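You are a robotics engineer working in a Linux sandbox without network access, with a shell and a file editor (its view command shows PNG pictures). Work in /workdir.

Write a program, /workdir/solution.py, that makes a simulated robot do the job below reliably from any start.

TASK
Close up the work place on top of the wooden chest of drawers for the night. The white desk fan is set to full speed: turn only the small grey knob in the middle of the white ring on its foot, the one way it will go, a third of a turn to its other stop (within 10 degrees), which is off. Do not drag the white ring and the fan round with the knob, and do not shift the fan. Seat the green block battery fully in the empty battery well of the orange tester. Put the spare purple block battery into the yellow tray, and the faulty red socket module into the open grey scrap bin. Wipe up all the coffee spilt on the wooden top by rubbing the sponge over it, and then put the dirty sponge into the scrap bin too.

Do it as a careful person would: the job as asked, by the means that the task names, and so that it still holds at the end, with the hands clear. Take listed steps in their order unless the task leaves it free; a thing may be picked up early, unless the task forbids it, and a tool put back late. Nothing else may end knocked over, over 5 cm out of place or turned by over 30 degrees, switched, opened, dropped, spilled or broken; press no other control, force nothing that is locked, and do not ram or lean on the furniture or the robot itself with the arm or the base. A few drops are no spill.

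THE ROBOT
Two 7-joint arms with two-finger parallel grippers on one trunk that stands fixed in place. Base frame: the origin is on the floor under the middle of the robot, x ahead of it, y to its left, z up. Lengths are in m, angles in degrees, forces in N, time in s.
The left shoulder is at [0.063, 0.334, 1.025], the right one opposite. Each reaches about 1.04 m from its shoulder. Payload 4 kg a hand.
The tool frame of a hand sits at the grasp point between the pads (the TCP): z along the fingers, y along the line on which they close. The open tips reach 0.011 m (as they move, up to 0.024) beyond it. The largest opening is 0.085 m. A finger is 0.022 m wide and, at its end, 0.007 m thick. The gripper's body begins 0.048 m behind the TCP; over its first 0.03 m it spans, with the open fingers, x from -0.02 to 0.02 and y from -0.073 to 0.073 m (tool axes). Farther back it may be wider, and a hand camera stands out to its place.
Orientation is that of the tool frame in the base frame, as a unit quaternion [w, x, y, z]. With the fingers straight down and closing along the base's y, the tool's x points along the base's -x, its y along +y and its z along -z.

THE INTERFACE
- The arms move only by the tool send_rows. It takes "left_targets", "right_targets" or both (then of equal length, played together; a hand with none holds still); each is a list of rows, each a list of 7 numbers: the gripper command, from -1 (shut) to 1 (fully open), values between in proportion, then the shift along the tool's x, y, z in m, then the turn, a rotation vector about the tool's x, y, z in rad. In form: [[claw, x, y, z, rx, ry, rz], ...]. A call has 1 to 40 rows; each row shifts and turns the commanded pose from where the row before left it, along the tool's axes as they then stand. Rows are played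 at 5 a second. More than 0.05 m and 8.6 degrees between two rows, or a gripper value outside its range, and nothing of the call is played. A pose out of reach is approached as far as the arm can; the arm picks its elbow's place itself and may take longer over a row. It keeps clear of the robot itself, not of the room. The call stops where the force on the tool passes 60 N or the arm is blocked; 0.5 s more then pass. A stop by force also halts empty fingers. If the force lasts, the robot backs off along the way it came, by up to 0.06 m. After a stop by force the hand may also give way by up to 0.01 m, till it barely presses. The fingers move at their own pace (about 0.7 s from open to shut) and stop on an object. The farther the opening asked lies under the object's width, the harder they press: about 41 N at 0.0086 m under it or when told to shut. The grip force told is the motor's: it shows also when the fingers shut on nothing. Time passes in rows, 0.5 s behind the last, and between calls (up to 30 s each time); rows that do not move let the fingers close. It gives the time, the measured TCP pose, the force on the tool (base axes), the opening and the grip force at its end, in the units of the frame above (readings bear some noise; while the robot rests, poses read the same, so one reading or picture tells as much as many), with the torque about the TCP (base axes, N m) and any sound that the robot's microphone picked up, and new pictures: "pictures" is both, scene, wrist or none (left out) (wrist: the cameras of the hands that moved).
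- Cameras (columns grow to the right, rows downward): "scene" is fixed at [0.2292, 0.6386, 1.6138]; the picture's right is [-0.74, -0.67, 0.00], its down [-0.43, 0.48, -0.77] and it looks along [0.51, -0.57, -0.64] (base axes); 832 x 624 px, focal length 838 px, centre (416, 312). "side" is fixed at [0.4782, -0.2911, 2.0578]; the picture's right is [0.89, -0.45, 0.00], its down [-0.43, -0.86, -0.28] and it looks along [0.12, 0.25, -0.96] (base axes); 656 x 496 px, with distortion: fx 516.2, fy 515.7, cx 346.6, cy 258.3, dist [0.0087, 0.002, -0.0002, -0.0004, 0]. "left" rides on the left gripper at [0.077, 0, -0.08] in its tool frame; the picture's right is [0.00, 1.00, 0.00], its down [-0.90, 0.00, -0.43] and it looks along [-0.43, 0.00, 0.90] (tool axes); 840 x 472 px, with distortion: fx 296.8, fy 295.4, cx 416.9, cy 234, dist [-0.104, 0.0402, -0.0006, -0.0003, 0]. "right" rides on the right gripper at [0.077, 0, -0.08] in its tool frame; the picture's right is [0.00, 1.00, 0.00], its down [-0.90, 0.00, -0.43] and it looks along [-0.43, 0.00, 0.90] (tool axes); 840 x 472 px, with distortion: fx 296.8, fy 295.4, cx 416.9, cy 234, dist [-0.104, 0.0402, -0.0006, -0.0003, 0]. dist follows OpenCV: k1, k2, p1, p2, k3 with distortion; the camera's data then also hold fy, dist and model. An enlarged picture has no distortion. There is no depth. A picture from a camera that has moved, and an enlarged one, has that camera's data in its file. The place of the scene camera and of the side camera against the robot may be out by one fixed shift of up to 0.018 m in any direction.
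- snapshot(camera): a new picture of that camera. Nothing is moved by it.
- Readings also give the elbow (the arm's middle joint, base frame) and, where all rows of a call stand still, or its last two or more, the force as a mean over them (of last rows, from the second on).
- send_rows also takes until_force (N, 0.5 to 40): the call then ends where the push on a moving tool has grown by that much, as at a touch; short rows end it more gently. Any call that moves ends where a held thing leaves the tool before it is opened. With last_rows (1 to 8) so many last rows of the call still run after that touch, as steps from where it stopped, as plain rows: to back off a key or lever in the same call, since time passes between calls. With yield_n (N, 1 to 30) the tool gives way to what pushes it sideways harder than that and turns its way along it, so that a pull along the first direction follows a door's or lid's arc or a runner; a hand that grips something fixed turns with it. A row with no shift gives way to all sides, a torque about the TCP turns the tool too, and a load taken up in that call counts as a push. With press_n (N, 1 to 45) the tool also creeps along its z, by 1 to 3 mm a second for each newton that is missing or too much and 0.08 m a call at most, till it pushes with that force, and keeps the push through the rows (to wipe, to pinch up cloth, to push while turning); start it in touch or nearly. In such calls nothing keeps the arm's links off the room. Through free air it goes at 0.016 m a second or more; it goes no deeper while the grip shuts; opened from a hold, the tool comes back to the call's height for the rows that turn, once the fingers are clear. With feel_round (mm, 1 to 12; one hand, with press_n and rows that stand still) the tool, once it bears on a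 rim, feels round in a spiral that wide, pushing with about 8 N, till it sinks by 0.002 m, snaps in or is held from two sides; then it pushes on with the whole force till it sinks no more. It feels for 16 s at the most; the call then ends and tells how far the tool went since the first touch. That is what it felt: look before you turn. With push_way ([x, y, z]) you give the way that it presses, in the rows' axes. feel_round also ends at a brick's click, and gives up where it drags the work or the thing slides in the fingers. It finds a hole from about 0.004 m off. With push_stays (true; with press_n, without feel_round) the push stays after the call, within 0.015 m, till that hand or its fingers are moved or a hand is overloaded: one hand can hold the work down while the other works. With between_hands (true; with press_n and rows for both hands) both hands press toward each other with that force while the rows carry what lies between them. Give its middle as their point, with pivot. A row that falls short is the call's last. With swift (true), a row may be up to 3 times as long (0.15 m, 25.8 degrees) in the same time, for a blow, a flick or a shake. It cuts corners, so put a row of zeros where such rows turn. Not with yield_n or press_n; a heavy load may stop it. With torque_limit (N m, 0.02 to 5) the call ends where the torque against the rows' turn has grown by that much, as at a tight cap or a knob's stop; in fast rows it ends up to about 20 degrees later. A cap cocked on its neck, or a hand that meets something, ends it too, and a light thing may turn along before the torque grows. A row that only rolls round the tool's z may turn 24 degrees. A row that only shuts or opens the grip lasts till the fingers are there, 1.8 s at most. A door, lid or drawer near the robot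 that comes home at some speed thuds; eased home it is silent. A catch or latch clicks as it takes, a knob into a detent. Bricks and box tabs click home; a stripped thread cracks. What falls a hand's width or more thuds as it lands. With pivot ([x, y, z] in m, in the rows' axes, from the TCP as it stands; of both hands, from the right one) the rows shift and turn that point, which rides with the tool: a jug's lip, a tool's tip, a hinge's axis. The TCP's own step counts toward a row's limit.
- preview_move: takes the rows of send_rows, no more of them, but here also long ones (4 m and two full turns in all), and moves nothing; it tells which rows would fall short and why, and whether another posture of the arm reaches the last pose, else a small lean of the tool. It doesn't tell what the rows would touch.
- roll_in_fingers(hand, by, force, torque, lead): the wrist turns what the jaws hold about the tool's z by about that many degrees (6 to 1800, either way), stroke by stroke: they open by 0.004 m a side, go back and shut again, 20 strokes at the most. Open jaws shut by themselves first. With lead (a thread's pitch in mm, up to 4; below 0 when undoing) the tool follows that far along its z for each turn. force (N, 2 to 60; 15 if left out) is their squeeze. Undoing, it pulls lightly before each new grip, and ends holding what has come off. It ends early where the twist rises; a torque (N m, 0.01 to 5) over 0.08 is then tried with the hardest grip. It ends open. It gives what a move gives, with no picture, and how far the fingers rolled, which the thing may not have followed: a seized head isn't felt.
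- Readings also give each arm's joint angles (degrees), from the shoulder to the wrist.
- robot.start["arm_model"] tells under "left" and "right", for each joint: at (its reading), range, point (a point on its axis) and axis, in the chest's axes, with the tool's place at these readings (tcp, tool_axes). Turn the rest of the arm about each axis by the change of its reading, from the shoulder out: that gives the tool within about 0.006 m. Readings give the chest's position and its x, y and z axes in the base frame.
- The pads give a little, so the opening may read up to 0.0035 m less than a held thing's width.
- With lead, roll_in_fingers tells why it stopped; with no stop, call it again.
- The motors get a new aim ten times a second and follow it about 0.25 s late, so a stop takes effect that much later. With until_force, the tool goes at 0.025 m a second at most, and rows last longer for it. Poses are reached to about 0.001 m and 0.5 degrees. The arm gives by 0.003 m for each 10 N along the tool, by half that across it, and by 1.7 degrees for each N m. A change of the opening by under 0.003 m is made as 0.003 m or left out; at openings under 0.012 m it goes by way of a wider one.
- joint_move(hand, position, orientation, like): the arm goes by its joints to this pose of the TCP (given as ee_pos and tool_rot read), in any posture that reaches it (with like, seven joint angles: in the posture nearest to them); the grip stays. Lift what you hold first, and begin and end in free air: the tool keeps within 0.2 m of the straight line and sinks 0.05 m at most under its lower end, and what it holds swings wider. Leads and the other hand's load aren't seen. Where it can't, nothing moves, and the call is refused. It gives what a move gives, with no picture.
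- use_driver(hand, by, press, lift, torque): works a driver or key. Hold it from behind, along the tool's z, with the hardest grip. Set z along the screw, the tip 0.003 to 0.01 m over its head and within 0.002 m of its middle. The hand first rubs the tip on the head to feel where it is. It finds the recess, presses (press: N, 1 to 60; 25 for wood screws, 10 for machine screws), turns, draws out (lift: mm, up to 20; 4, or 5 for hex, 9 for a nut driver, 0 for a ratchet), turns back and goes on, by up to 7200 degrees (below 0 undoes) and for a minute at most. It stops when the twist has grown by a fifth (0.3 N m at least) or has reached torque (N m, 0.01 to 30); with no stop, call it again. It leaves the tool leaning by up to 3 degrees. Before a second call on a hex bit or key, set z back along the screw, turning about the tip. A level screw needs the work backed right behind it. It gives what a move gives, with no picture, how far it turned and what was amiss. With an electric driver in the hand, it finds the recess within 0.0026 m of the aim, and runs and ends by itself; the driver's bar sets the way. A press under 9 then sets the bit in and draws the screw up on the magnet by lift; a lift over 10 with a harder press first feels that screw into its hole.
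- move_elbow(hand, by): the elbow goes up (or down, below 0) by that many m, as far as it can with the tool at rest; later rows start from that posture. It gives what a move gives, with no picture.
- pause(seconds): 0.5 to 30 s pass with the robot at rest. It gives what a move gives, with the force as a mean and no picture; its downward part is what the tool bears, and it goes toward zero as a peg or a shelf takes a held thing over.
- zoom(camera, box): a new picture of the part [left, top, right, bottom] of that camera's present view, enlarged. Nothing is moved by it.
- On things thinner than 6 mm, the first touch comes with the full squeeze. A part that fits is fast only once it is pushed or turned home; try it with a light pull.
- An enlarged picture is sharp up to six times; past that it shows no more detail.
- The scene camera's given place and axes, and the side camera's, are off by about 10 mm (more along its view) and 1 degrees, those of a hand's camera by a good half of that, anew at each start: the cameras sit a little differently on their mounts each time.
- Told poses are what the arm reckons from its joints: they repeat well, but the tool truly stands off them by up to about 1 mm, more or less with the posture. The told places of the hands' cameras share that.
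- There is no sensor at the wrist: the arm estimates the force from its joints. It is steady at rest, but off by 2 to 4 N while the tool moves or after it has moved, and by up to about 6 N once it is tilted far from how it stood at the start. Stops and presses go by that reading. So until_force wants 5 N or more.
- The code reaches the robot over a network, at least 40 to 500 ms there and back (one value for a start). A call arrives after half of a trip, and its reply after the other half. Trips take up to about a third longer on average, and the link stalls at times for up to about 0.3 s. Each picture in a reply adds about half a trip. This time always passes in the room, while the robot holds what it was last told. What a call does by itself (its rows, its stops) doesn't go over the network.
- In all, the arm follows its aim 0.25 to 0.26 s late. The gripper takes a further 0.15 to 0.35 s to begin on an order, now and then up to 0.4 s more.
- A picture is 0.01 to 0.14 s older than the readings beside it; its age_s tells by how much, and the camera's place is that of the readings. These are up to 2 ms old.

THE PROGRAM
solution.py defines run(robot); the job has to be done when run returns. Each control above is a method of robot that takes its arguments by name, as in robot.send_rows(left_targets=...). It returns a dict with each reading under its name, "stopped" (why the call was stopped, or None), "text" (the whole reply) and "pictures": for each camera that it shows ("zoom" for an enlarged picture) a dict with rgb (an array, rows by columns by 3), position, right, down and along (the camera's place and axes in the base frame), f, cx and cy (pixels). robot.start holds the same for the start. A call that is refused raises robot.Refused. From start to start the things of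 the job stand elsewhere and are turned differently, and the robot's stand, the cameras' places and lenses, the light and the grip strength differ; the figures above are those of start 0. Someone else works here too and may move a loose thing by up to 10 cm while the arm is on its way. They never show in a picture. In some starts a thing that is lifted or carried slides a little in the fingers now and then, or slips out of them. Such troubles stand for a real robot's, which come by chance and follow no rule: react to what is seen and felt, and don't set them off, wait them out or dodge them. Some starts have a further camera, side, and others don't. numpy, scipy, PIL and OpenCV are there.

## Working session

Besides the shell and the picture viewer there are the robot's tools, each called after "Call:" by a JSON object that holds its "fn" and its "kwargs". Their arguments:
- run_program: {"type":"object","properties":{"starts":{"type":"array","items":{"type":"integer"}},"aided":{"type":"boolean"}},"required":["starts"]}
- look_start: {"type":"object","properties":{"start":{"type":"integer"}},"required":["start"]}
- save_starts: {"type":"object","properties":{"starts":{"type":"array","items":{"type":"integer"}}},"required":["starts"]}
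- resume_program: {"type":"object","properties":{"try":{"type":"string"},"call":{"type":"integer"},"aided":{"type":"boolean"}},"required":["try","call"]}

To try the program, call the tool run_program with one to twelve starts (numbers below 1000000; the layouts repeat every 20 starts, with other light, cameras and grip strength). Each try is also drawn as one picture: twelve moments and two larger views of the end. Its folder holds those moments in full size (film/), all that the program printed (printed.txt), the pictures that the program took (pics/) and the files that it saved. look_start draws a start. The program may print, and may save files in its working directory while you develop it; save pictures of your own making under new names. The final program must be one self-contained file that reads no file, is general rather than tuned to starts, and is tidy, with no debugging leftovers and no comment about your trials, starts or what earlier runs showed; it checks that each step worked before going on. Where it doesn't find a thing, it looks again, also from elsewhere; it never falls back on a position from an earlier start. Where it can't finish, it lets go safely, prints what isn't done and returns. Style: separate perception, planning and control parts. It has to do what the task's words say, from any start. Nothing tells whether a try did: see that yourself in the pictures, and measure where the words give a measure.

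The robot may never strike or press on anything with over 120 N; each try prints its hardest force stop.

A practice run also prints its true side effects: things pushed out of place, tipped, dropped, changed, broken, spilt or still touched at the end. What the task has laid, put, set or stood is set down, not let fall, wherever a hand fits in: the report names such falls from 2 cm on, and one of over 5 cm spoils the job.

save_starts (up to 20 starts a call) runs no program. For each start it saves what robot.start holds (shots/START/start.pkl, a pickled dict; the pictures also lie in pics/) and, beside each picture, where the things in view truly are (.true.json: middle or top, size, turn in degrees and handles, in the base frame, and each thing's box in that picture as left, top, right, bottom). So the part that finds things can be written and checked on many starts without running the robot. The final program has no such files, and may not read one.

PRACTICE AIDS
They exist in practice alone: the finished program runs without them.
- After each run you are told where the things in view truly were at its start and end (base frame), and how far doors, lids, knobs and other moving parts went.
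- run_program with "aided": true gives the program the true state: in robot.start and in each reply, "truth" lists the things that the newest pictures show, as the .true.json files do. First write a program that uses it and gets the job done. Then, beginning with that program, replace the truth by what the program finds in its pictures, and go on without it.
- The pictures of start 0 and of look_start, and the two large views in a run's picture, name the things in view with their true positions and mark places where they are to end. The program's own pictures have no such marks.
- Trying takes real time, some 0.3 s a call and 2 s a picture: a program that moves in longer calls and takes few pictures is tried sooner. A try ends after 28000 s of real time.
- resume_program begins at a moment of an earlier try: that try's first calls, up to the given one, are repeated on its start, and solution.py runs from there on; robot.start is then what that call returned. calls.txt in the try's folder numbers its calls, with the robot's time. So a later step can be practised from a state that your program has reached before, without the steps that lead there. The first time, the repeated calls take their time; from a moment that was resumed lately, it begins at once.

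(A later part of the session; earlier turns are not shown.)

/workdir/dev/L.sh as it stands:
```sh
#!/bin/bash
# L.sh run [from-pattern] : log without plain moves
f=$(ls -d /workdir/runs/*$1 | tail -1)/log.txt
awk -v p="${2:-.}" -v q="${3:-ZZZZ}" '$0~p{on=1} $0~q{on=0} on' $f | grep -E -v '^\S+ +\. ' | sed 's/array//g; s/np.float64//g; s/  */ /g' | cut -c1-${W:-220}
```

Call:
{"fn": "run_program", "kwargs": {"starts": [160,164,165,166,168,169,170,171,173,175,176,179], "aided": true}}

```text
start 160: the program ran to its end; ended at 312 s after 178 calls; force stops 0; side effects: sponge was let fall 3 cm into its place; picture: runs/014_start160/film.png
truly, at the start (base frame, m): desk fan speed dial middle [0.697, -0.413, 0.887], turned to 120.0 degrees (shut 0.0, open 120.0); block battery middle [0.578, -0.325, 0.848], turned 152.0 degrees; battery well top [0.681, -0.115, 0.86], turned 180.0 degrees; block battery middle [0.761, -0.237, 0.848], turned 14.0 degrees; parts tray middle [0.84, -0.07, 0.848], turned -90.0 degrees; socket module middle [0.596, 0.055, 0.849], turned -31.0 degrees; scrap bin middle [0.868, 0.187, 0.902], turned -162.0 degrees; sponge middle [0.671, 0.314, 0.856]
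truly, at the end (base frame, m): desk fan speed dial middle [0.697, -0.413, 0.887], turned to 0.2 degrees (shut 0.0, open 120.0); block battery middle [0.679, -0.115, 0.868], turned 180.0 degrees; battery well top [0.68, -0.116, 0.86], turned 180.0 degrees; block battery middle [0.858, -0.059, 0.85], turned 102.0 degrees; parts tray middle [0.84, -0.07, 0.848], turned -90.0 degrees; socket module middle [0.905, 0.184, 0.853], turned -37.0 degrees; scrap bin middle [0.868, 0.187, 0.902], turned -162.0 degrees; sponge middle [0.858, 0.215, 0.86]; desk fan vanes middle [0.724, -0.421, 1.105], turned to 452490.9 degrees (shut 0.0, open 180.0); kitchen scale tare button middle [0.584, 0.415, 0.859], slid to -0.0 (shut 0.0, open 0.002); desk fan middle [0.765, -0.432, 1.039], turned -105.0 degrees; kitchen scale middle [0.67, 0.47, 0.849], turned -90.0 degrees; tester switch middle [0.623, -0.074, 0.881], slid to 0.0 (shut 0.0, open 0.016); continuity tester middle [0.649, -0.09, 0.861], turned 180.0 degrees
truly, parts that move: desk fan speed dial turns from 0 (shut) to 120 (open) degrees: 120 at the start, 0.2 to 120 on the way, 0.2 at the end; desk fan vanes turns from 0 (shut) to 180 (open) degrees: 103301 at the start, 103301 to 452491 on the way, 452491 at the end; tester switch slides from 0 (shut) to 16 (open) mm: 0 at the start, 0 to 0 on the way, 0 at the end; kitchen scale tare button slides from 0 (shut) to 2 (open) mm: -0 at the start, -0 to -0 on the way, -0 at the end; top left drawer unit drawer slides from 0 (shut) to 353 (open) mm: 0 at the start, 0 to 0 on the way, 0 at the end; silver terminal screw turns from 0 (shut) to 720 (open) degrees: 0 at the start, 0 to 0 on the way, 0 at the end; brass terminal screw turns from 0 (shut) to 720 (open) degrees: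 0 at the start, 0 to 0 on the way, 0 at the end; top right drawer unit drawer slides from 0 (shut) to 353 (open) mm: 0 at the start, 0 to 0 on the way, 0 at the end

start 164: the program ran to its end; ended at 349 s after 209 calls; force stops 0; side effects: sponge was dropped, not set down; sponge was let fall 16 cm into its place; picture: runs/014_start164/film.png
truly, at the start (base frame, m): desk fan speed dial middle [0.697, -0.413, 0.887], turned to 120.0 degrees (shut 0.0, open 120.0); block battery middle [0.582, -0.229, 0.848], turned 175.0 degrees; battery well top [0.681, -0.115, 0.86], turned 180.0 degrees; block battery middle [0.661, -0.205, 0.848], turned 170.0 degrees; parts tray middle [0.84, -0.07, 0.848], turned -90.0 degrees; socket module middle [0.68, 0.028, 0.849], turned -158.0 degrees; scrap bin middle [0.865, 0.145, 0.902], turned -98.0 degrees; sponge middle [0.58, 0.284, 0.856]; tester switch middle [0.624, -0.074, 0.881], slid to 0.0 (shut 0.0, open 0.016)
truly, at the end (base frame, m): desk fan speed dial middle [0.697, -0.413, 0.887], turned to 0.2 degrees (shut 0.0, open 120.0); block battery middle [0.679, -0.116, 0.868], turned -180.0 degrees; battery well top [0.679, -0.116, 0.86], turned 179.0 degrees; block battery middle [0.828, -0.099, 0.85], turned 154.0 degrees; parts tray middle [0.84, -0.07, 0.848], turned -90.0 degrees; socket module middle [0.881, 0.135, 0.853], turned 140.0 degrees; scrap bin middle [0.865, 0.145, 0.902], turned -98.0 degrees; sponge middle [0.679, 0.279, 0.856]; desk fan vanes middle [0.724, -0.42, 1.105], turned to 425515.3 degrees (shut 0.0, open 180.0); kitchen scale tare button middle [0.584, 0.415, 0.859], slid to -0.0 (shut 0.0, open 0.002); desk fan middle [0.765, -0.431, 1.039],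 turned -105.0 degrees; kitchen scale middle [0.67, 0.47, 0.849], turned -90.0 degrees; tester switch middle [0.623, -0.074, 0.881], slid to 0.0 (shut 0.0, open 0.016); continuity tester middle [0.648, -0.09, 0.861], turned 179.0 degrees
truly, parts that move: desk fan speed dial turns from 0 (shut) to 120 (open) degrees: 120 at the start, 0.2 to 120 on the way, 0.2 at the end; tester switch slides from 0 (shut) to 16 (open) mm: 0 at the start, 0 to 0 on the way, 0 at the end; desk fan vanes turns from 0 (shut) to 180 (open) degrees: 102838 at the start, 102838 to 425515 on the way, 425515 at the end; kitchen scale tare button slides from 0 (shut) to 2 (open) mm: -0 at the start, -0 to -0 on the way, -0 at the end; top left drawer unit drawer slides from 0 (shut) to 353 (open) mm: 0 at the start, 0 to 0 on the way, 0 at the end; brass terminal screw turns from 0 (shut) to 720 (open) degrees: 0 at the start, 0 to 0 on the way, 0 at the end; silver terminal screw turns from 0 (shut) to 720 (open) degrees: 0 at the start, 0 to 0 on the way, 0 at the end; top right drawer unit drawer slides from 0 (shut) to 353 (open) mm: 0 at the start, 0 to 0 on the way, 0 at the end

start 165: the program ran to its end; ended at 327 s after 195 calls; force stops 0; side effects: sponge was let fall 2 cm into its place; picture: runs/014_start165/film.png
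truly, at the start (base frame, m): desk fan speed dial middle [0.697, -0.363, 0.887], turned to 120.0 degrees (shut 0.0, open 120.0); block battery middle [0.589, -0.164, 0.848], turned -137.0 degrees; battery well top [0.681, -0.065, 0.86], turned 180.0 degrees; block battery middle [0.588, -0.263, 0.848], turned 76.0 degrees; parts tray middle [0.84, -0.02, 0.848], turned -90.0 degrees; socket module middle [0.622, 0.082, 0.849], turned -177.0 degrees; scrap bin middle [0.85, 0.251, 0.902], turned -25.0 degrees; sponge middle [0.661, 0.304, 0.856]; tester switch middle [0.624, -0.024, 0.881], slid to 0.0 (shut 0.0, open 0.016); continuity tester middle [0.65, -0.04, 0.861], turned 180.0 degrees
truly, at the end (base frame, m): desk fan speed dial middle [0.697, -0.363, 0.887], turned to 0.1 degrees (shut 0.0, open 120.0); block battery middle [0.678, -0.066, 0.868], turned 179.0 degrees; battery well top [0.679, -0.066, 0.86], turned 180.0 degrees; block battery middle [0.852, -0.046, 0.85], turned 31.0 degrees; parts tray middle [0.84, -0.02, 0.848], turned -90.0 degrees; socket module middle [0.891, 0.253, 0.853], turned -157.0 degrees; scrap bin middle [0.852, 0.25, 0.902], turned -25.0 degrees; sponge middle [0.799, 0.209, 0.876]; desk fan vanes middle [0.724, -0.371, 1.105], turned to 440682.8 degrees (shut 0.0, open 180.0); kitchen scale tare button middle [0.584, 0.465, 0.859], slid to -0.0 (shut 0.0, open 0.002); desk fan middle [0.765, -0.382, 1.039], turned -105.0 degrees; kitchen scale middle [0.67, 0.52, 0.849], turned -90.0 degrees
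truly, parts that move: desk fan speed dial turns from 0 (shut) to 120 (open) degrees: 120 at the start, 0.1 to 120 on the way, 0.1 at the end; tester switch slides from 0 (shut) to 16 (open) mm: 0 at the start, 0 to 0 on the way, 0 at the end; desk fan vanes turns from 0 (shut) to 180 (open) degrees: 103259 at the start, 103259 to 440683 on the way, 440683 at the end; kitchen scale tare button slides from 0 (shut) to 2 (open) mm: -0 at the start, -0 to -0 on the way, -0 at the end; silver terminal screw turns from 0 (shut) to 720 (open) degrees: 0 at the start, 0 to 0 on the way, 0 at the end; brass terminal screw turns from 0 (shut) to 720 (open) degrees: 0 at the start, 0 to 0 on the way, 0 at the end; top left drawer unit drawer slides from 0 (shut) to 353 (open) mm: 0 at the start, 0 to 0 on the way, 0 at the end; top right drawer unit drawer slides from 0 (shut) to 353 (open) mm: 0 at the start, 0 to 0 on the way, 0 at the end

start 166: the program ran to its end; ended at 417 s after 261 calls; force stops 0; side effects: none; picture: runs/014_start166/film.png
truly, at the start (base frame, m): desk fan speed dial middle [0.747, -0.413, 0.887], turned to 120.0 degrees (shut 0.0, open 120.0); block battery middle [0.615, -0.35, 0.848], turned 5.0 degrees; battery well top [0.731, -0.115, 0.86], turned 180.0 degrees; block battery middle [0.609, -0.237, 0.848], turned -55.0 degrees; parts tray middle [0.89, -0.07, 0.848], turned -90.0 degrees; socket module middle [0.758, -0.201, 0.849], turned 77.0 degrees; scrap bin middle [0.956, 0.163, 0.902], turned 177.0 degrees; sponge middle [0.664, 0.292, 0.856]
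truly, at the end (base frame, m): desk fan speed dial middle [0.747, -0.413, 0.887], turned to 0.0 degrees (shut 0.0, open 120.0); block battery middle [0.729, -0.116, 0.868], turned 179.0 degrees; battery well top [0.729, -0.116, 0.86], turned 179.0 degrees; block battery middle [0.88, -0.102, 0.85], turned -24.0 degrees; parts tray middle [0.89, -0.07, 0.848], turned -90.0 degrees; socket module middle [0.968, 0.153, 0.866], turned -49.0 degrees; scrap bin middle [0.96, 0.162, 0.902], turned 176.0 degrees; sponge middle [0.942, 0.165, 0.89]; desk fan vanes middle [0.774, -0.421, 1.105], turned to 447834.4 degrees (shut 0.0, open 180.0); kitchen scale tare button middle [0.634, 0.415, 0.859], slid to -0.0 (shut 0.0, open 0.002); kitchen scale middle [0.72, 0.47, 0.849], turned -90.0 degrees; desk fan middle [0.815, -0.432, 1.039], turned -105.0 degrees; tester switch middle [0.673, -0.074, 0.881], slid to 0.0 (shut 0.0, open 0.016)
truly, parts that move: desk fan speed dial turns from 0 (shut) to 120 (open) degrees: 120 at the start, -0 to 120 on the way, 0 at the end; desk fan vanes turns from 0 (shut) to 180 (open) degrees: 103554 at the start, 103554 to 447834 on the way, 447834 at the end; tester switch slides from 0 (shut) to 16 (open) mm: 0 at the start, 0 to 0 on the way, 0 at the end; kitchen scale tare button slides from 0 (shut) to 2 (open) mm: -0 at the start, -0 to -0 on the way, -0 at the end; top left drawer unit drawer slides from 0 (shut) to 353 (open) mm: 0 at the start, 0 to 0 on the way, 0 at the end; top right drawer unit drawer slides from 0 (shut) to 353 (open) mm: 0 at the start, 0 to 0 on the way, 0 at the end; silver terminal screw turns from 0 (shut) to 720 (open) degrees: 0 at the start, 0 to 0 on the way, 0 at the end; brass terminal screw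 turns from 0 (shut) to 720 (open) degrees: 0 at the start, 0 to 0 on the way, 0 at the end

start 168: the program ran to its end; ended at 456 s after 235 calls; force stops 0; side effects: none; picture: runs/014_start168/film.png
truly, at the start (base frame, m): desk fan speed dial middle [0.697, -0.413, 0.887], turned to 120.0 degrees (shut 0.0, open 120.0); block battery middle [0.656, -0.235, 0.848], turned -17.0 degrees; battery well top [0.681, -0.115, 0.86], turned 180.0 degrees; block battery middle [0.783, -0.223, 0.848], turned 128.0 degrees; parts tray middle [0.84, -0.07, 0.848], turned -90.0 degrees; socket module middle [0.743, -0.136, 0.849], turned 81.0 degrees; scrap bin middle [0.868, 0.157, 0.902], turned -81.0 degrees; sponge middle [0.619, 0.32, 0.856]; tester switch middle [0.624, -0.074, 0.881], slid to 0.0 (shut 0.0, open 0.016)
truly, at the end (base frame, m): desk fan speed dial middle [0.697, -0.413, 0.887], turned to 0.1 degrees (shut 0.0, open 120.0); block battery middle [0.68, -0.115, 0.868], turned -180.0 degrees; battery well top [0.68, -0.115, 0.86], turned 180.0 degrees; block battery middle [0.829, -0.1, 0.85], turned 158.0 degrees; parts tray middle [0.84, -0.07, 0.848], turned -90.0 degrees; socket module middle [0.9, 0.148, 0.853], turned -29.0 degrees; scrap bin middle [0.868, 0.157, 0.902], turned -81.0 degrees; sponge middle [0.895, 0.156, 0.879]; desk fan vanes middle [0.724, -0.421, 1.105], turned to 485853.3 degrees (shut 0.0, open 180.0); kitchen scale tare button middle [0.584, 0.415, 0.859], slid to -0.0 (shut 0.0, open 0.002); desk fan middle [0.764, -0.432, 1.039], turned -105.0 degrees; kitchen scale middle [0.67, 0.47, 0.849], turned -90.0 degrees; tester switch middle [0.623, -0.074, 0.881], slid to 0.0 (shut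 0.0, open 0.016); continuity tester middle [0.649, -0.09, 0.861], turned 180.0 degrees
truly, parts that move: desk fan speed dial turns from 0 (shut) to 120 (open) degrees: 120 at the start, 0.1 to 120 on the way, 0.1 at the end; tester switch slides from 0 (shut) to 16 (open) mm: 0 at the start, 0 to 0 on the way, 0 at the end; desk fan vanes turns from 0 (shut) to 180 (open) degrees: 103638 at the start, 103638 to 485853 on the way, 485853 at the end; kitchen scale tare button slides from 0 (shut) to 2 (open) mm: -0 at the start, -0 to -0 on the way, -0 at the end; top left drawer unit drawer slides from 0 (shut) to 353 (open) mm: 0 at the start, 0 to 0 on the way, 0 at the end; brass terminal screw turns from 0 (shut) to 720 (open) degrees: 0 at the start, 0 to 0 on the way, 0 at the end; silver terminal screw turns from 0 (shut) to 720 (open) degrees: 0 at the start, 0 to 0 on the way, 0 at the end; top right drawer unit drawer slides from 0 (shut) to 353 (open) mm: 0 at the start, 0 to 0 on the way, 0 at the end

start 169: the program ran to its end; ended at 314 s after 181 calls; force stops 0; side effects: sponge is still touched; picture: runs/014_start169/film.png
truly, at the start (base frame, m): desk fan speed dial middle [0.697, -0.363, 0.887], turned to 120.0 degrees (shut 0.0, open 120.0); block battery middle [0.639, -0.133, 0.848], turned 117.0 degrees; battery well top [0.681, -0.065, 0.86], turned 180.0 degrees; block battery middle [0.762, -0.178, 0.848], turned 24.0 degrees; parts tray middle [0.84, -0.02, 0.848], turned -90.0 degrees; socket module middle [0.575, 0.092, 0.849], turned -80.0 degrees; scrap bin middle [0.828, 0.271, 0.902], turned -176.0 degrees; sponge middle [0.604, 0.285, 0.856]
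truly, at the end (base frame, m): desk fan speed dial middle [0.697, -0.363, 0.887], turned to 0.0 degrees (shut 0.0, open 120.0); block battery middle [0.679, -0.065, 0.868], turned -179.0 degrees; battery well top [0.679, -0.066, 0.86], turned 180.0 degrees; block battery middle [0.86, -0.016, 0.85], turned 98.0 degrees; parts tray middle [0.84, -0.02, 0.848], turned -90.0 degrees; socket module middle [0.858, 0.241, 0.853], turned -42.0 degrees; scrap bin middle [0.828, 0.271, 0.902], turned -176.0 degrees; sponge middle [0.489, 0.426, 1.077]; desk fan vanes middle [0.724, -0.371, 1.105], turned to 444771.7 degrees (shut 0.0, open 180.0); kitchen scale tare button middle [0.584, 0.465, 0.859], slid to -0.0 (shut 0.0, open 0.002); desk fan middle [0.765, -0.382, 1.039], turned -105.0 degrees; kitchen scale middle [0.67, 0.52, 0.849], turned -90.0 degrees
truly, parts that move: desk fan speed dial turns from 0 (shut) to 120 (open) degrees: 120 at the start, -0 to 120 on the way, 0 at the end; desk fan vanes turns from 0 (shut) to 180 (open) degrees: 104691 at the start, 104691 to 444772 on the way, 444772 at the end; kitchen scale tare button slides from 0 (shut) to 2 (open) mm: -0 at the start, -0 to -0 on the way, -0 at the end; tester switch slides from 0 (shut) to 16 (open) mm: 0 at the start, 0 to 0 on the way, 0 at the end; silver terminal screw turns from 0 (shut) to 720 (open) degrees: 0 at the start, 0 to 0 on the way, 0 at the end; brass terminal screw turns from 0 (shut) to 720 (open) degrees: 0 at the start, 0 to 0 on the way, -0 at the end; top left drawer unit drawer slides from 0 (shut) to 353 (open) mm: 0 at the start, 0 to 0 on the way, 0 at the end; top right drawer unit drawer slides from 0 (shut) to 353 (open) mm: 0 at the start, 0 to 0 on the way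, 0 at the end

start 170: the program ran to its end; ended at 327 s after 193 calls; force stops 0; side effects: none; picture: runs/014_start170/film.png
truly, at the start (base frame, m): desk fan speed dial middle [0.747, -0.413, 0.887], turned to 120.0 degrees (shut 0.0, open 120.0); block battery middle [0.633, 0.011, 0.848], turned 98.0 degrees; battery well top [0.731, -0.115, 0.86], turned 180.0 degrees; block battery middle [0.616, -0.376, 0.848], turned -53.0 degrees; parts tray middle [0.89, -0.07, 0.848], turned -90.0 degrees; socket module middle [0.812, 0.146, 0.849], turned -151.0 degrees; scrap bin middle [0.93, 0.21, 0.902], turned 180.0 degrees; sponge middle [0.643, 0.263, 0.856]
truly, at the end (base frame, m): desk fan speed dial middle [0.747, -0.413, 0.887], turned to 0.1 degrees (shut 0.0, open 120.0); block battery middle [0.606, 0.029, 0.853], turned 106.0 degrees; battery well top [0.731, -0.115, 0.86], turned 180.0 degrees; block battery middle [0.902, -0.095, 0.85], turned 38.0 degrees; parts tray middle [0.89, -0.07, 0.848], turned -90.0 degrees; socket module middle [0.949, 0.214, 0.853], turned -12.0 degrees; scrap bin middle [0.932, 0.209, 0.902], turned 180.0 degrees; sponge middle [0.939, 0.185, 0.872]; desk fan vanes middle [0.774, -0.421, 1.105], turned to 443686.9 degrees (shut 0.0, open 180.0); kitchen scale tare button middle [0.634, 0.415, 0.859], slid to -0.0 (shut 0.0, open 0.002); kitchen scale middle [0.72, 0.47, 0.849], turned -90.0 degrees; desk fan middle [0.815, -0.432, 1.039], turned -105.0 degrees; tester switch middle [0.674, -0.074, 0.881], slid to 0.0 (shut 0.0, open 0.016)
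truly, parts that move: desk fan speed dial turns from 0 (shut) to 120 (open) degrees: 120 at the start, 0.1 to 120 on the way, 0.1 at the end; desk fan vanes turns from 0 (shut) to 180 (open) degrees: 104481 at the start, 104481 to 443687 on the way, 443687 at the end; tester switch slides from 0 (shut) to 16 (open) mm: 0 at the start, 0 to 0 on the way, 0 at the end; kitchen scale tare button slides from 0 (shut) to 2 (open) mm: -0 at the start, -0 to -0 on the way, -0 at the end; top left drawer unit drawer slides from 0 (shut) to 353 (open) mm: 0 at the start, 0 to 0 on the way, 0 at the end; top right drawer unit drawer slides from 0 (shut) to 353 (open) mm: 0 at the start, 0 to 0 on the way, 0 at the end; brass terminal screw turns from 0 (shut) to 720 (open) degrees: 0 at the start, 0 to 0 on the way, 0 at the end; silver terminal screw turns from 0 (shut) to 720 (open) degrees: 0 at the start, 0 to 0 on the way, 0 at the end
Not done: seat the green battery in the tester (no way was found to take the green battery).

start 171: the program ran to its end; ended at 357 s after 187 calls; force stops 0; side effects: none; picture: runs/014_start171/film.png
truly, at the start (base frame, m): desk fan speed dial middle [0.697, -0.413, 0.887], turned to 120.0 degrees (shut 0.0, open 120.0); block battery middle [0.634, 0.004, 0.848], turned 103.0 degrees; battery well top [0.681, -0.115, 0.86], turned 180.0 degrees; block battery middle [0.594, -0.37, 0.848], turned 77.0 degrees; parts tray middle [0.84, -0.07, 0.848], turned -90.0 degrees; socket module middle [0.58, -0.002, 0.849], turned -125.0 degrees; scrap bin middle [0.88, 0.132, 0.902], turned 174.0 degrees; sponge middle [0.652, 0.239, 0.856]; tester switch middle [0.624, -0.074, 0.881], slid to 0.0 (shut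 0.0, open 0.016); continuity tester middle [0.65, -0.09, 0.861], turned 180.0 degrees
truly, at the end (base frame, m): desk fan speed dial middle [0.697, -0.413, 0.887], turned to 0.0 degrees (shut 0.0, open 120.0); block battery middle [0.68, -0.116, 0.868], turned 180.0 degrees; battery well top [0.68, -0.116, 0.86], turned 180.0 degrees; block battery middle [0.829, -0.101, 0.85], turned 155.0 degrees; parts tray middle [0.84, -0.07, 0.848], turned -90.0 degrees; socket module middle [0.88, 0.15, 0.853], turned -8.0 degrees; scrap bin middle [0.883, 0.131, 0.902], turned 174.0 degrees; sponge middle [0.885, 0.131, 0.876]; desk fan vanes middle [0.724, -0.421, 1.105], turned to 437417.3 degrees (shut 0.0, open 180.0); kitchen scale tare button middle [0.584, 0.415, 0.859], slid to -0.0 (shut 0.0, open 0.002); desk fan middle [0.764, -0.432, 1.039], turned -105.0 degrees; kitchen scale middle [0.67, 0.47, 0.849], turned -90.0 degrees; tester switch middle [0.623, -0.074, 0.881], slid to 0.0 (shut 0.0, open 0.016); continuity tester middle [0.649, -0.09, 0.861], turned 180.0 degrees
truly, parts that move: desk fan speed dial turns from 0 (shut) to 120 (open) degrees: 120 at the start, -0 to 120 on the way, 0 at the end; tester switch slides from 0 (shut) to 16 (open) mm: 0 at the start, 0 to 0 on the way, 0 at the end; desk fan vanes turns from 0 (shut) to 180 (open) degrees: 75833.2 at the start, 75833.2 to 437417 on the way, 437417 at the end; kitchen scale tare button slides from 0 (shut) to 2 (open) mm: -0 at the start, -0 to -0 on the way, -0 at the end; top left drawer unit drawer slides from 0 (shut) to 353 (open) mm: 0 at the start, 0 to 0 on the way, 0 at the end; silver terminal screw turns from 0 (shut) to 720 (open) degrees: 0 at the start, 0 to 0 on the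 way, 0 at the end; brass terminal screw turns from 0 (shut) to 720 (open) degrees: 0 at the start, 0 to 0 on the way, 0 at the end; top right drawer unit drawer slides from 0 (shut) to 353 (open) mm: 0 at the start, 0 to 0 on the way, 0 at the end

start 173: the program ran to its end; ended at 357 s after 182 calls; force stops 0; side effects: socket module was let fall 2 cm into its place; picture: runs/014_start173/film.png
truly, at the start (base frame, m): desk fan speed dial middle [0.697, -0.363, 0.887], turned to 120.0 degrees (shut 0.0, open 120.0); block battery middle [0.668, -0.175, 0.848], turned -19.0 degrees; battery well top [0.681, -0.065, 0.86], turned 180.0 degrees; block battery middle [0.742, -0.187, 0.848], turned -18.0 degrees; parts tray middle [0.84, -0.02, 0.848], turned -90.0 degrees; socket module middle [0.655, 0.079, 0.849], turned 106.0 degrees; scrap bin middle [0.868, 0.231, 0.902], turned -6.0 degrees; sponge middle [0.687, 0.357, 0.856]; tester switch middle [0.624, -0.024, 0.881], slid to 0.0 (shut 0.0, open 0.016); continuity tester middle [0.65, -0.04, 0.861], turned 180.0 degrees
truly, at the end (base frame, m): desk fan speed dial middle [0.697, -0.363, 0.887], turned to 0.3 degrees (shut 0.0, open 120.0); block battery middle [0.679, -0.066, 0.868], turned -179.0 degrees; battery well top [0.679, -0.066, 0.86], turned 180.0 degrees; block battery middle [0.854, -0.044, 0.85], turned 43.0 degrees; parts tray middle [0.84, -0.02, 0.848], turned -90.0 degrees; socket module middle [0.859, 0.226, 0.853], turned 171.0 degrees; scrap bin middle [0.87, 0.23, 0.902], turned -6.0 degrees; sponge middle [0.874, 0.239, 0.878]; desk fan vanes middle [0.724, -0.371, 1.105], turned to 478158.8 degrees (shut 0.0, open 180.0); kitchen scale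 tare button middle [0.584, 0.465, 0.859], slid to -0.0 (shut 0.0, open 0.002); desk fan middle [0.765, -0.382, 1.039], turned -105.0 degrees; kitchen scale middle [0.67, 0.52, 0.849], turned -90.0 degrees
truly, parts that move: desk fan speed dial turns from 0 (shut) to 120 (open) degrees: 120 at the start, 0.3 to 120 on the way, 0.3 at the end; tester switch slides from 0 (shut) to 16 (open) mm: 0 at the start, 0 to 0 on the way, 0 at the end; desk fan vanes turns from 0 (shut) to 180 (open) degrees: 103765 at the start, 103765 to 478159 on the way, 478159 at the end; kitchen scale tare button slides from 0 (shut) to 2 (open) mm: -0 at the start, -0 to -0 on the way, -0 at the end; brass terminal screw turns from 0 (shut) to 720 (open) degrees: 0 at the start, 0 to 0 on the way, -0 at the end; silver terminal screw turns from 0 (shut) to 720 (open) degrees: 0 at the start, 0 to 0 on the way, 0 at the end; top left drawer unit drawer slides from 0 (shut) to 353 (open) mm: 0 at the start, 0 to 0 on the way, 0 at the end; top right drawer unit drawer slides from 0 (shut) to 353 (open) mm: 0 at the start, 0 to 0 on the way, 0 at the end

start 175: the program ran to its end; ended at 361 s after 186 calls; force stops 0; side effects: none; picture: runs/014_start175/film.png
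truly, at the start (base frame, m): desk fan speed dial middle [0.697, -0.413, 0.887], turned to 120.0 degrees (shut 0.0, open 120.0); block battery middle [0.562, -0.379, 0.848], turned -86.0 degrees; battery well top [0.681, -0.115, 0.86], turned 180.0 degrees; block battery middle [0.737, -0.224, 0.848], turned 168.0 degrees; parts tray middle [0.84, -0.07, 0.848], turned -90.0 degrees; socket module middle [0.597, 0.179, 0.849], turned 106.0 degrees; scrap bin middle [0.849, 0.175, 0.902], turned -13.0 degrees; sponge middle [0.685, 0.294, 0.856]
truly, at the end (base frame, m): desk fan speed dial middle [0.697, -0.413, 0.887], turned to 0.2 degrees (shut 0.0, open 120.0); block battery middle [0.679, -0.115, 0.868], turned 180.0 degrees; battery well top [0.679, -0.116, 0.86], turned 180.0 degrees; block battery middle [0.852, -0.095, 0.85], turned -135.0 degrees; parts tray middle [0.84, -0.07, 0.848], turned -90.0 degrees; socket module middle [0.889, 0.173, 0.853], turned -57.0 degrees; scrap bin middle [0.849, 0.175, 0.902], turned -12.0 degrees; sponge middle [0.844, 0.186, 0.871]; desk fan vanes middle [0.724, -0.421, 1.105], turned to 496649.2 degrees (shut 0.0, open 180.0); kitchen scale tare button middle [0.584, 0.415, 0.859], slid to -0.0 (shut 0.0, open 0.002); desk fan middle [0.765, -0.432, 1.039], turned -105.0 degrees; kitchen scale middle [0.67, 0.47, 0.849], turned -90.0 degrees; tester switch middle [0.623, -0.074, 0.881], slid to 0.0 (shut 0.0, open 0.016); continuity tester middle [0.649, -0.09, 0.861], turned 180.0 degrees
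truly, parts that move: desk fan speed dial turns from 0 (shut) to 120 (open) degrees: 120 at the start, 0.2 to 120 on the way, 0.2 at the end; desk fan vanes turns from 0 (shut) to 180 (open) degrees: 103849 at the start, 103849 to 496649 on the way, 496649 at the end; tester switch slides from 0 (shut) to 16 (open) mm: 0 at the start, 0 to 0 on the way, 0 at the end; kitchen scale tare button slides from 0 (shut) to 2 (open) mm: -0 at the start, -0 to -0 on the way, -0 at the end; top left drawer unit drawer slides from 0 (shut) to 353 (open) mm: 0 at the start, 0 to 0 on the way, 0 at the end; silver terminal screw turns from 0 (shut) to 720 (open) degrees: 0 at the start, 0 to 0 on the way, 0 at the end; brass terminal screw turns from 0 (shut) to 720 (open) degrees: 0 at the start, 0 to 0 on the way, 0 at the end; top right drawer unit drawer slides from 0 (shut) to 353 (open) mm: 0 at the start, 0 to 0 on the way, 0 at the end

start 176: the program ran to its end; ended at 371 s after 221 calls; force stops 0; side effects: none; picture: runs/014_start176/film.png
truly, at the start (base frame, m): desk fan speed dial middle [0.697, -0.413, 0.887], turned to 120.0 degrees (shut 0.0, open 120.0); block battery middle [0.579, -0.288, 0.848], turned -99.0 degrees; battery well top [0.681, -0.115, 0.86], turned 180.0 degrees; block battery middle [0.703, -0.209, 0.848], turned 9.0 degrees; parts tray middle [0.84, -0.07, 0.848], turned -90.0 degrees; socket module middle [0.839, 0.035, 0.849], turned 44.0 degrees; scrap bin middle [0.892, 0.216, 0.902], turned 3.0 degrees; sponge middle [0.668, 0.289, 0.856]; tester switch middle [0.624, -0.074, 0.881], slid to 0.0 (shut 0.0, open 0.016)
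truly, at the end (base frame, m): desk fan speed dial middle [0.697, -0.413, 0.887], turned to 0.0 degrees (shut 0.0, open 120.0); block battery middle [0.679, -0.115, 0.868], turned 179.0 degrees; battery well top [0.679, -0.116, 0.86], turned 180.0 degrees; block battery middle [0.828, -0.1, 0.85], turned -21.0 degrees; parts tray middle [0.84, -0.07, 0.848], turned -90.0 degrees; socket module middle [0.882, 0.231, 0.853], turned 26.0 degrees; scrap bin middle [0.896, 0.215, 0.902], turned 3.0 degrees; sponge middle [0.89, 0.235, 0.879]; desk fan vanes middle [0.724, -0.421, 1.105], turned to 454863.0 degrees (shut 0.0, open 180.0); desk fan middle [0.765, -0.432, 1.039], turned -105.0 degrees; kitchen scale middle [0.67, 0.47, 0.849], turned -90.0 degrees; tester switch middle [0.622, -0.074, 0.881], slid to 0.0 (shut 0.0, open 0.016); continuity tester middle [0.648, -0.09, 0.861], turned 180.0 degrees
truly, parts that move: desk fan speed dial turns from 0 (shut) to 120 (open) degrees: 120 at the start, -0 to 120 on the way, 0 at the end; tester switch slides from 0 (shut) to 16 (open) mm: 0 at the start, 0 to 0 on the way, 0 at the end; desk fan vanes turns from 0 (shut) to 180 (open) degrees: 103765 at the start, 103765 to 454863 on the way, 454863 at the end; kitchen scale tare button slides from 0 (shut) to 2 (open) mm: -0 at the start, -0 to -0 on the way, -0 at the end; top left drawer unit drawer slides from 0 (shut) to 353 (open) mm: 0 at the start, 0 to 0 on the way, 0 at the end; silver terminal screw turns from 0 (shut) to 720 (open) degrees: 0 at the start, 0 to 0 on the way, 0 at the end; brass terminal screw turns from 0 (shut) to 720 (open) degrees: 0 at the start, 0 to 0 on the way, -0 at the end; top right drawer unit drawer slides from 0 (shut)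 to 353 (open) mm: 0 at the start, 0 to 0 on the way, 0 at the end

start 179: the program ran to its end; ended at 306 s after 179 calls; force stops 0; side effects: sponge was let fall 3 cm into its place; picture: runs/014_start179/film.png
truly, at the start (base frame, m): desk fan speed dial middle [0.697, -0.463, 0.887], turned to 120.0 degrees (shut 0.0, open 120.0); block battery middle [0.571, -0.318, 0.848], turned -153.0 degrees; battery well top [0.681, -0.165, 0.86], turned 180.0 degrees; block battery middle [0.633, -0.25, 0.848], turned 88.0 degrees; parts tray middle [0.84, -0.12, 0.848], turned -90.0 degrees; socket module middle [0.946, -0.032, 0.849], turned 142.0 degrees; scrap bin middle [0.908, 0.217, 0.902], turned -5.0 degrees; sponge middle [0.634, 0.243, 0.856]; tester switch middle [0.624, -0.124, 0.881], slid to 0.0 (shut 0.0, open 0.016)
truly, at the end (base frame, m): desk fan speed dial middle [0.697, -0.463, 0.887], turned to 0.0 degrees (shut 0.0, open 120.0); block battery middle [0.678, -0.164, 0.868], turned 180.0 degrees; battery well top [0.679, -0.166, 0.86], turned 179.0 degrees; block battery middle [0.828, -0.151, 0.85], turned 162.0 degrees; parts tray middle [0.84, -0.12, 0.848], turned -90.0 degrees; socket module middle [0.916, 0.248, 0.853], turned 169.0 degrees; scrap bin middle [0.911, 0.217, 0.902], turned -5.0 degrees; sponge middle [0.922, 0.2, 0.86]; desk fan vanes middle [0.724, -0.47, 1.105], turned to 424737.2 degrees (shut 0.0, open 180.0); kitchen scale tare button middle [0.584, 0.365, 0.859], slid to -0.0 (shut 0.0, open 0.002); kitchen scale middle [0.67, 0.42, 0.849], turned -90.0 degrees; desk fan middle [0.765, -0.481, 1.039], turned -105.0 degrees; tester switch middle [0.623, -0.124, 0.881], slid to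 0.0 (shut 0.0, open 0.016); continuity tester middle [0.648, -0.14, 0.861], turned 179.0 degrees
truly, parts that move: desk fan speed dial turns from 0 (shut) to 120 (open) degrees: 120 at the start, -0 to 120 on the way, 0 at the end; tester switch slides from 0 (shut) to 16 (open) mm: 0 at the start, 0 to 0 on the way, 0 at the end; desk fan vanes turns from 0 (shut) to 180 (open) degrees: 102754 at the start, 102754 to 424737 on the way, 424737 at the end; kitchen scale tare button slides from 0 (shut) to 2 (open) mm: -0 at the start, -0 to -0 on the way, -0 at the end; top left drawer unit drawer slides from 0 (shut) to 353 (open) mm: 0 at the start, 0 to 0 on the way, 0 at the end; brass terminal screw turns from 0 (shut) to 720 (open) degrees: 0 at the start, 0 to 0 on the way, -0 at the end; silver terminal screw turns from 0 (shut) to 720 (open) degrees: 0 at the start, 0 to 0 on the way, -0 at the end; top right drawer unit drawer slides from 0 (shut) to 353 (open) mm: 0 at the start, 0 to 0 on the way, 0 at the end
```

```bash
cd /workdir; for s in 164 169; do awk '/put the sponge/{on=1} on' runs/014_start$s/log.txt | tail -22 | sed 's/array//g; s/np.float64//g; s/  */ /g' | cut -c1-175; echo; done; W=150 dev/L.sh 170 'seat the' 'put the purple' | grep -v relocate
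```

```text
[320|197] ===== put the sponge into the scrap bin
[320|197] plan on IntoBin left w60 p24 sk0 L31 c12 f17 at [0.874 0.152 0.893]
[328|198] . send l 31 [0.8432 0.1605 1.0494] [ 8 57 15 22 -32 76 -87] [0.6, -0.2, 1.2] 0.0385 5.1 
[328|199] . send l 1 [0.8443 0.1618 1.05 ] [ 8 58 15 19 -32 78 -88] [1.5, 0.0, 1.5] 0.0385 5.5 
[328|200] relocate scrap bin 2.5 (([2.8, 0.4, 0. ]), ([0. , 0. , 0.9]))
[328|200] seen scrap bin ('err', ([-0.5, -0.4, 0.7]), -0.2, 'tilt', 0)
[331|201] . send l 7 [0.8516 0.1549 1.0337] [ 8 61 15 16 -32 78 -88] [-0.2, -1.7, 2.3] 0.0385 5.6 
[339|202] . send l 36 [0.875 0.1555 0.8992] [ 10 66 16 31 -36 61 -79] [0.2, -0.5, 9.7] 0.0389 7.5 
[339|203] release True (([0.9, 3.4, 5.8]), ([ 0.1, -0. , -0.3])) fall 17 {'centre': [0.885, 0.146, 0.878], 'top_z': 0.903}
[341|204] . send l 1 [0.8751 0.1556 0.9017] [ 10 65 16 31 -36 61 -78] [-0.8, -2.3, 1.8] 0.0703 0.0 
[344|205] . send l 10 [0.8533 0.1563 1.033 ] [ 8 61 18 16 -34 78 -88] [0.9, 1.0, 1.2] 0.0703 0.0 
[344|206] after {'centre': [0.871, 0.151, 1.005], 'top_z': 1.038}
[344|207] in bin sponge 3.15
[348|208] . send l 16 [0.4911 0.422 1.1128] [-5 18 10 73 -3 90 15] [0.1, -1.1, 3.0] 0.0703 0.0 
[349|209] . send l 1 [0.4905 0.4199 1.1094] [-5 17 10 74 -3 89 14] [1.0, -0.3, 3.9] 0.0703 0.0 
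[349|209] real 1066 cpu 20

[287|169] ===== put the sponge into the scrap bin
[287|169] plan on IntoBin left w60 p0 sk0 L18 c8 f15 at [0.812 0.272 0.889]
[294|170] . send l 27 [0.8038 0.2712 1.0483] [ 8 56 16 19 -10 88 -8] [0.3, 2.4, 1.2] 0.0392 6.2 
[294|171] relocate scrap bin 2.1 (([-1.4, -0.2, 0. ]), ([0. , 0. , 0.2]))
[294|171] seen scrap bin ('err', ([-0.3, 0.2, 0.5]), -0.1, 'tilt', 0)
[296|172] . send l 2 [0.8129 0.2711 1.0296] [ 8 58 16 19 -10 86 -8] [0.1, 2.0, 0.6] 0.0392 6.6 
[297|173] . send l 1 [0.8125 0.2721 1.028 ] [ 8 58 15 18 -11 87 -9] [2.5, 0.9, 1.4] 0.0392 6.7 
[305|174] . send l 36 [0.8125 0.2708 0.895 ] [ 10 58 14 44 -10 62 -7] [2.8, 2.2, 8.9] 0.0392 6.5 
[305|175] release True (([ 0. , -1.1, 6.4]), ([-0.5, 0.3, 0.1])) fall 15 {'centre': [0.818, 0.271, 0.872], 'top_z': 0.899}
[307|176] . send l 1 [0.8118 0.2707 0.8955] [ 10 58 14 44 -10 63 -7] [3.5, 1.4, 1.1] 0.0712 0.0 
[310|177] . send l 10 [0.8122 0.2723 1.0279] [ 8 58 14 19 -10 86 -9] [0.5, 0.5, 1.0] 0.0712 0.1 
[310|178] after {'centre': [0.819, 0.279, 0.995], 'top_z': 1.024}
[310|179] in bin sponge 7.93
[313|180] . send l 11 [0.4898 0.4201 1.1088] [-3 17 13 75 -4 88 16] [2.5, 0.7, 1.4] 0.0712 0.1 
[314|181] . send l 1 [0.4896 0.4203 1.1099] [-3 17 13 74 -4 89 16] [3.2, 0.7, 0.5] 0.0712 0.0 
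[314|181] real 852 cpu 17

[112|51] ===== seat the green battery in the tester
[112|51] plan green battery IntoWell right w26 p7 sk0 L7 c5 f0 at [ 0.729 -0.115 0.903]
[116|53] seen green battery ('err', ([-0.4, -1. , 0.7]), 0.1, 'tilt', 0)
[117|55] seen green battery ('err', ([-0.1, -1.1, 0.7]), -0.1, 'tilt', 0)
[120|57] seen green battery ('err', ([ 0. , -1.4, 0.7]), -0.2, 'tilt', 0)
[127|65] SLIP green battery {'centre': [0.606, 0.029, 0.853], 'yaw': 106.0, 'tilt': 90, 'foot_top_z': [0.84, 0.866]}
[132|68] search green battery 1 ('err', ([-2.8, 1.1, 0.2]), 6.6, 'tilt', 90)
[134|70] search green battery 2 ('err', ([-2. , 0.7, 0.2]), 5.1, 'tilt', 90)
[134|70] plan green battery NONE
[134|70] TROUBLE no way was found to take the green battery
[137|72] search green battery 1 ('err', ([-2.5, 1.1, 0.2]), 6.6, 'tilt', 90)
[139|74] search green battery 2 ('err', ([-2. , 0.8, 0.2]), 6.3, 'tilt', 90)
[139|74] plan green battery NONE
[139|74] TROUBLE no way was found to take the green battery
[141|76] search green battery 1 ('err', ([-2.6, 1.2, 0.2]), 6.9, 'tilt', 90)
[144|78] search green battery 2 ('err', ([-2. , 0.7, 0.2]), 6.3, 'tilt', 90)
[144|78] plan green battery NONE
[144|78] TROUBLE no way was found to take the green battery
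```

```bash
cd /workdir; ls; wc -l src/*.py; cat dev/make.sh; ls runs | tail -20
```

```text
dev
log.txt
pics
runs
shots
solution.py
src
src_old011
start0
view
   174 src/a_geometry.py
   289 src/b1_views.py
   506 src/b2_things.py
   662 src/c_planning.py
   144 src/d_control.py
   567 src/e_job.py
  2342 total
#!/bin/bash
cd /workdir
if [ "$1" = final ]; then cat src/*.py | grep -v '^\s*say(' > solution.py; else cat src/*.py dev/tail.py $1 > solution.py; fi
python3 -c "import ast;ast.parse(open('solution.py').read())" && python3 -m pyflakes solution.py 2>/dev/null; wc -l solution.py
011_start126
012_start120
013_start141
013_start143
013_start146
013_start147
013_start152
013_start154
014_start160
014_start164
014_start165
014_start166
014_start168
014_start169
014_start170
014_start171
014_start173
014_start175
014_start176
014_start179
```

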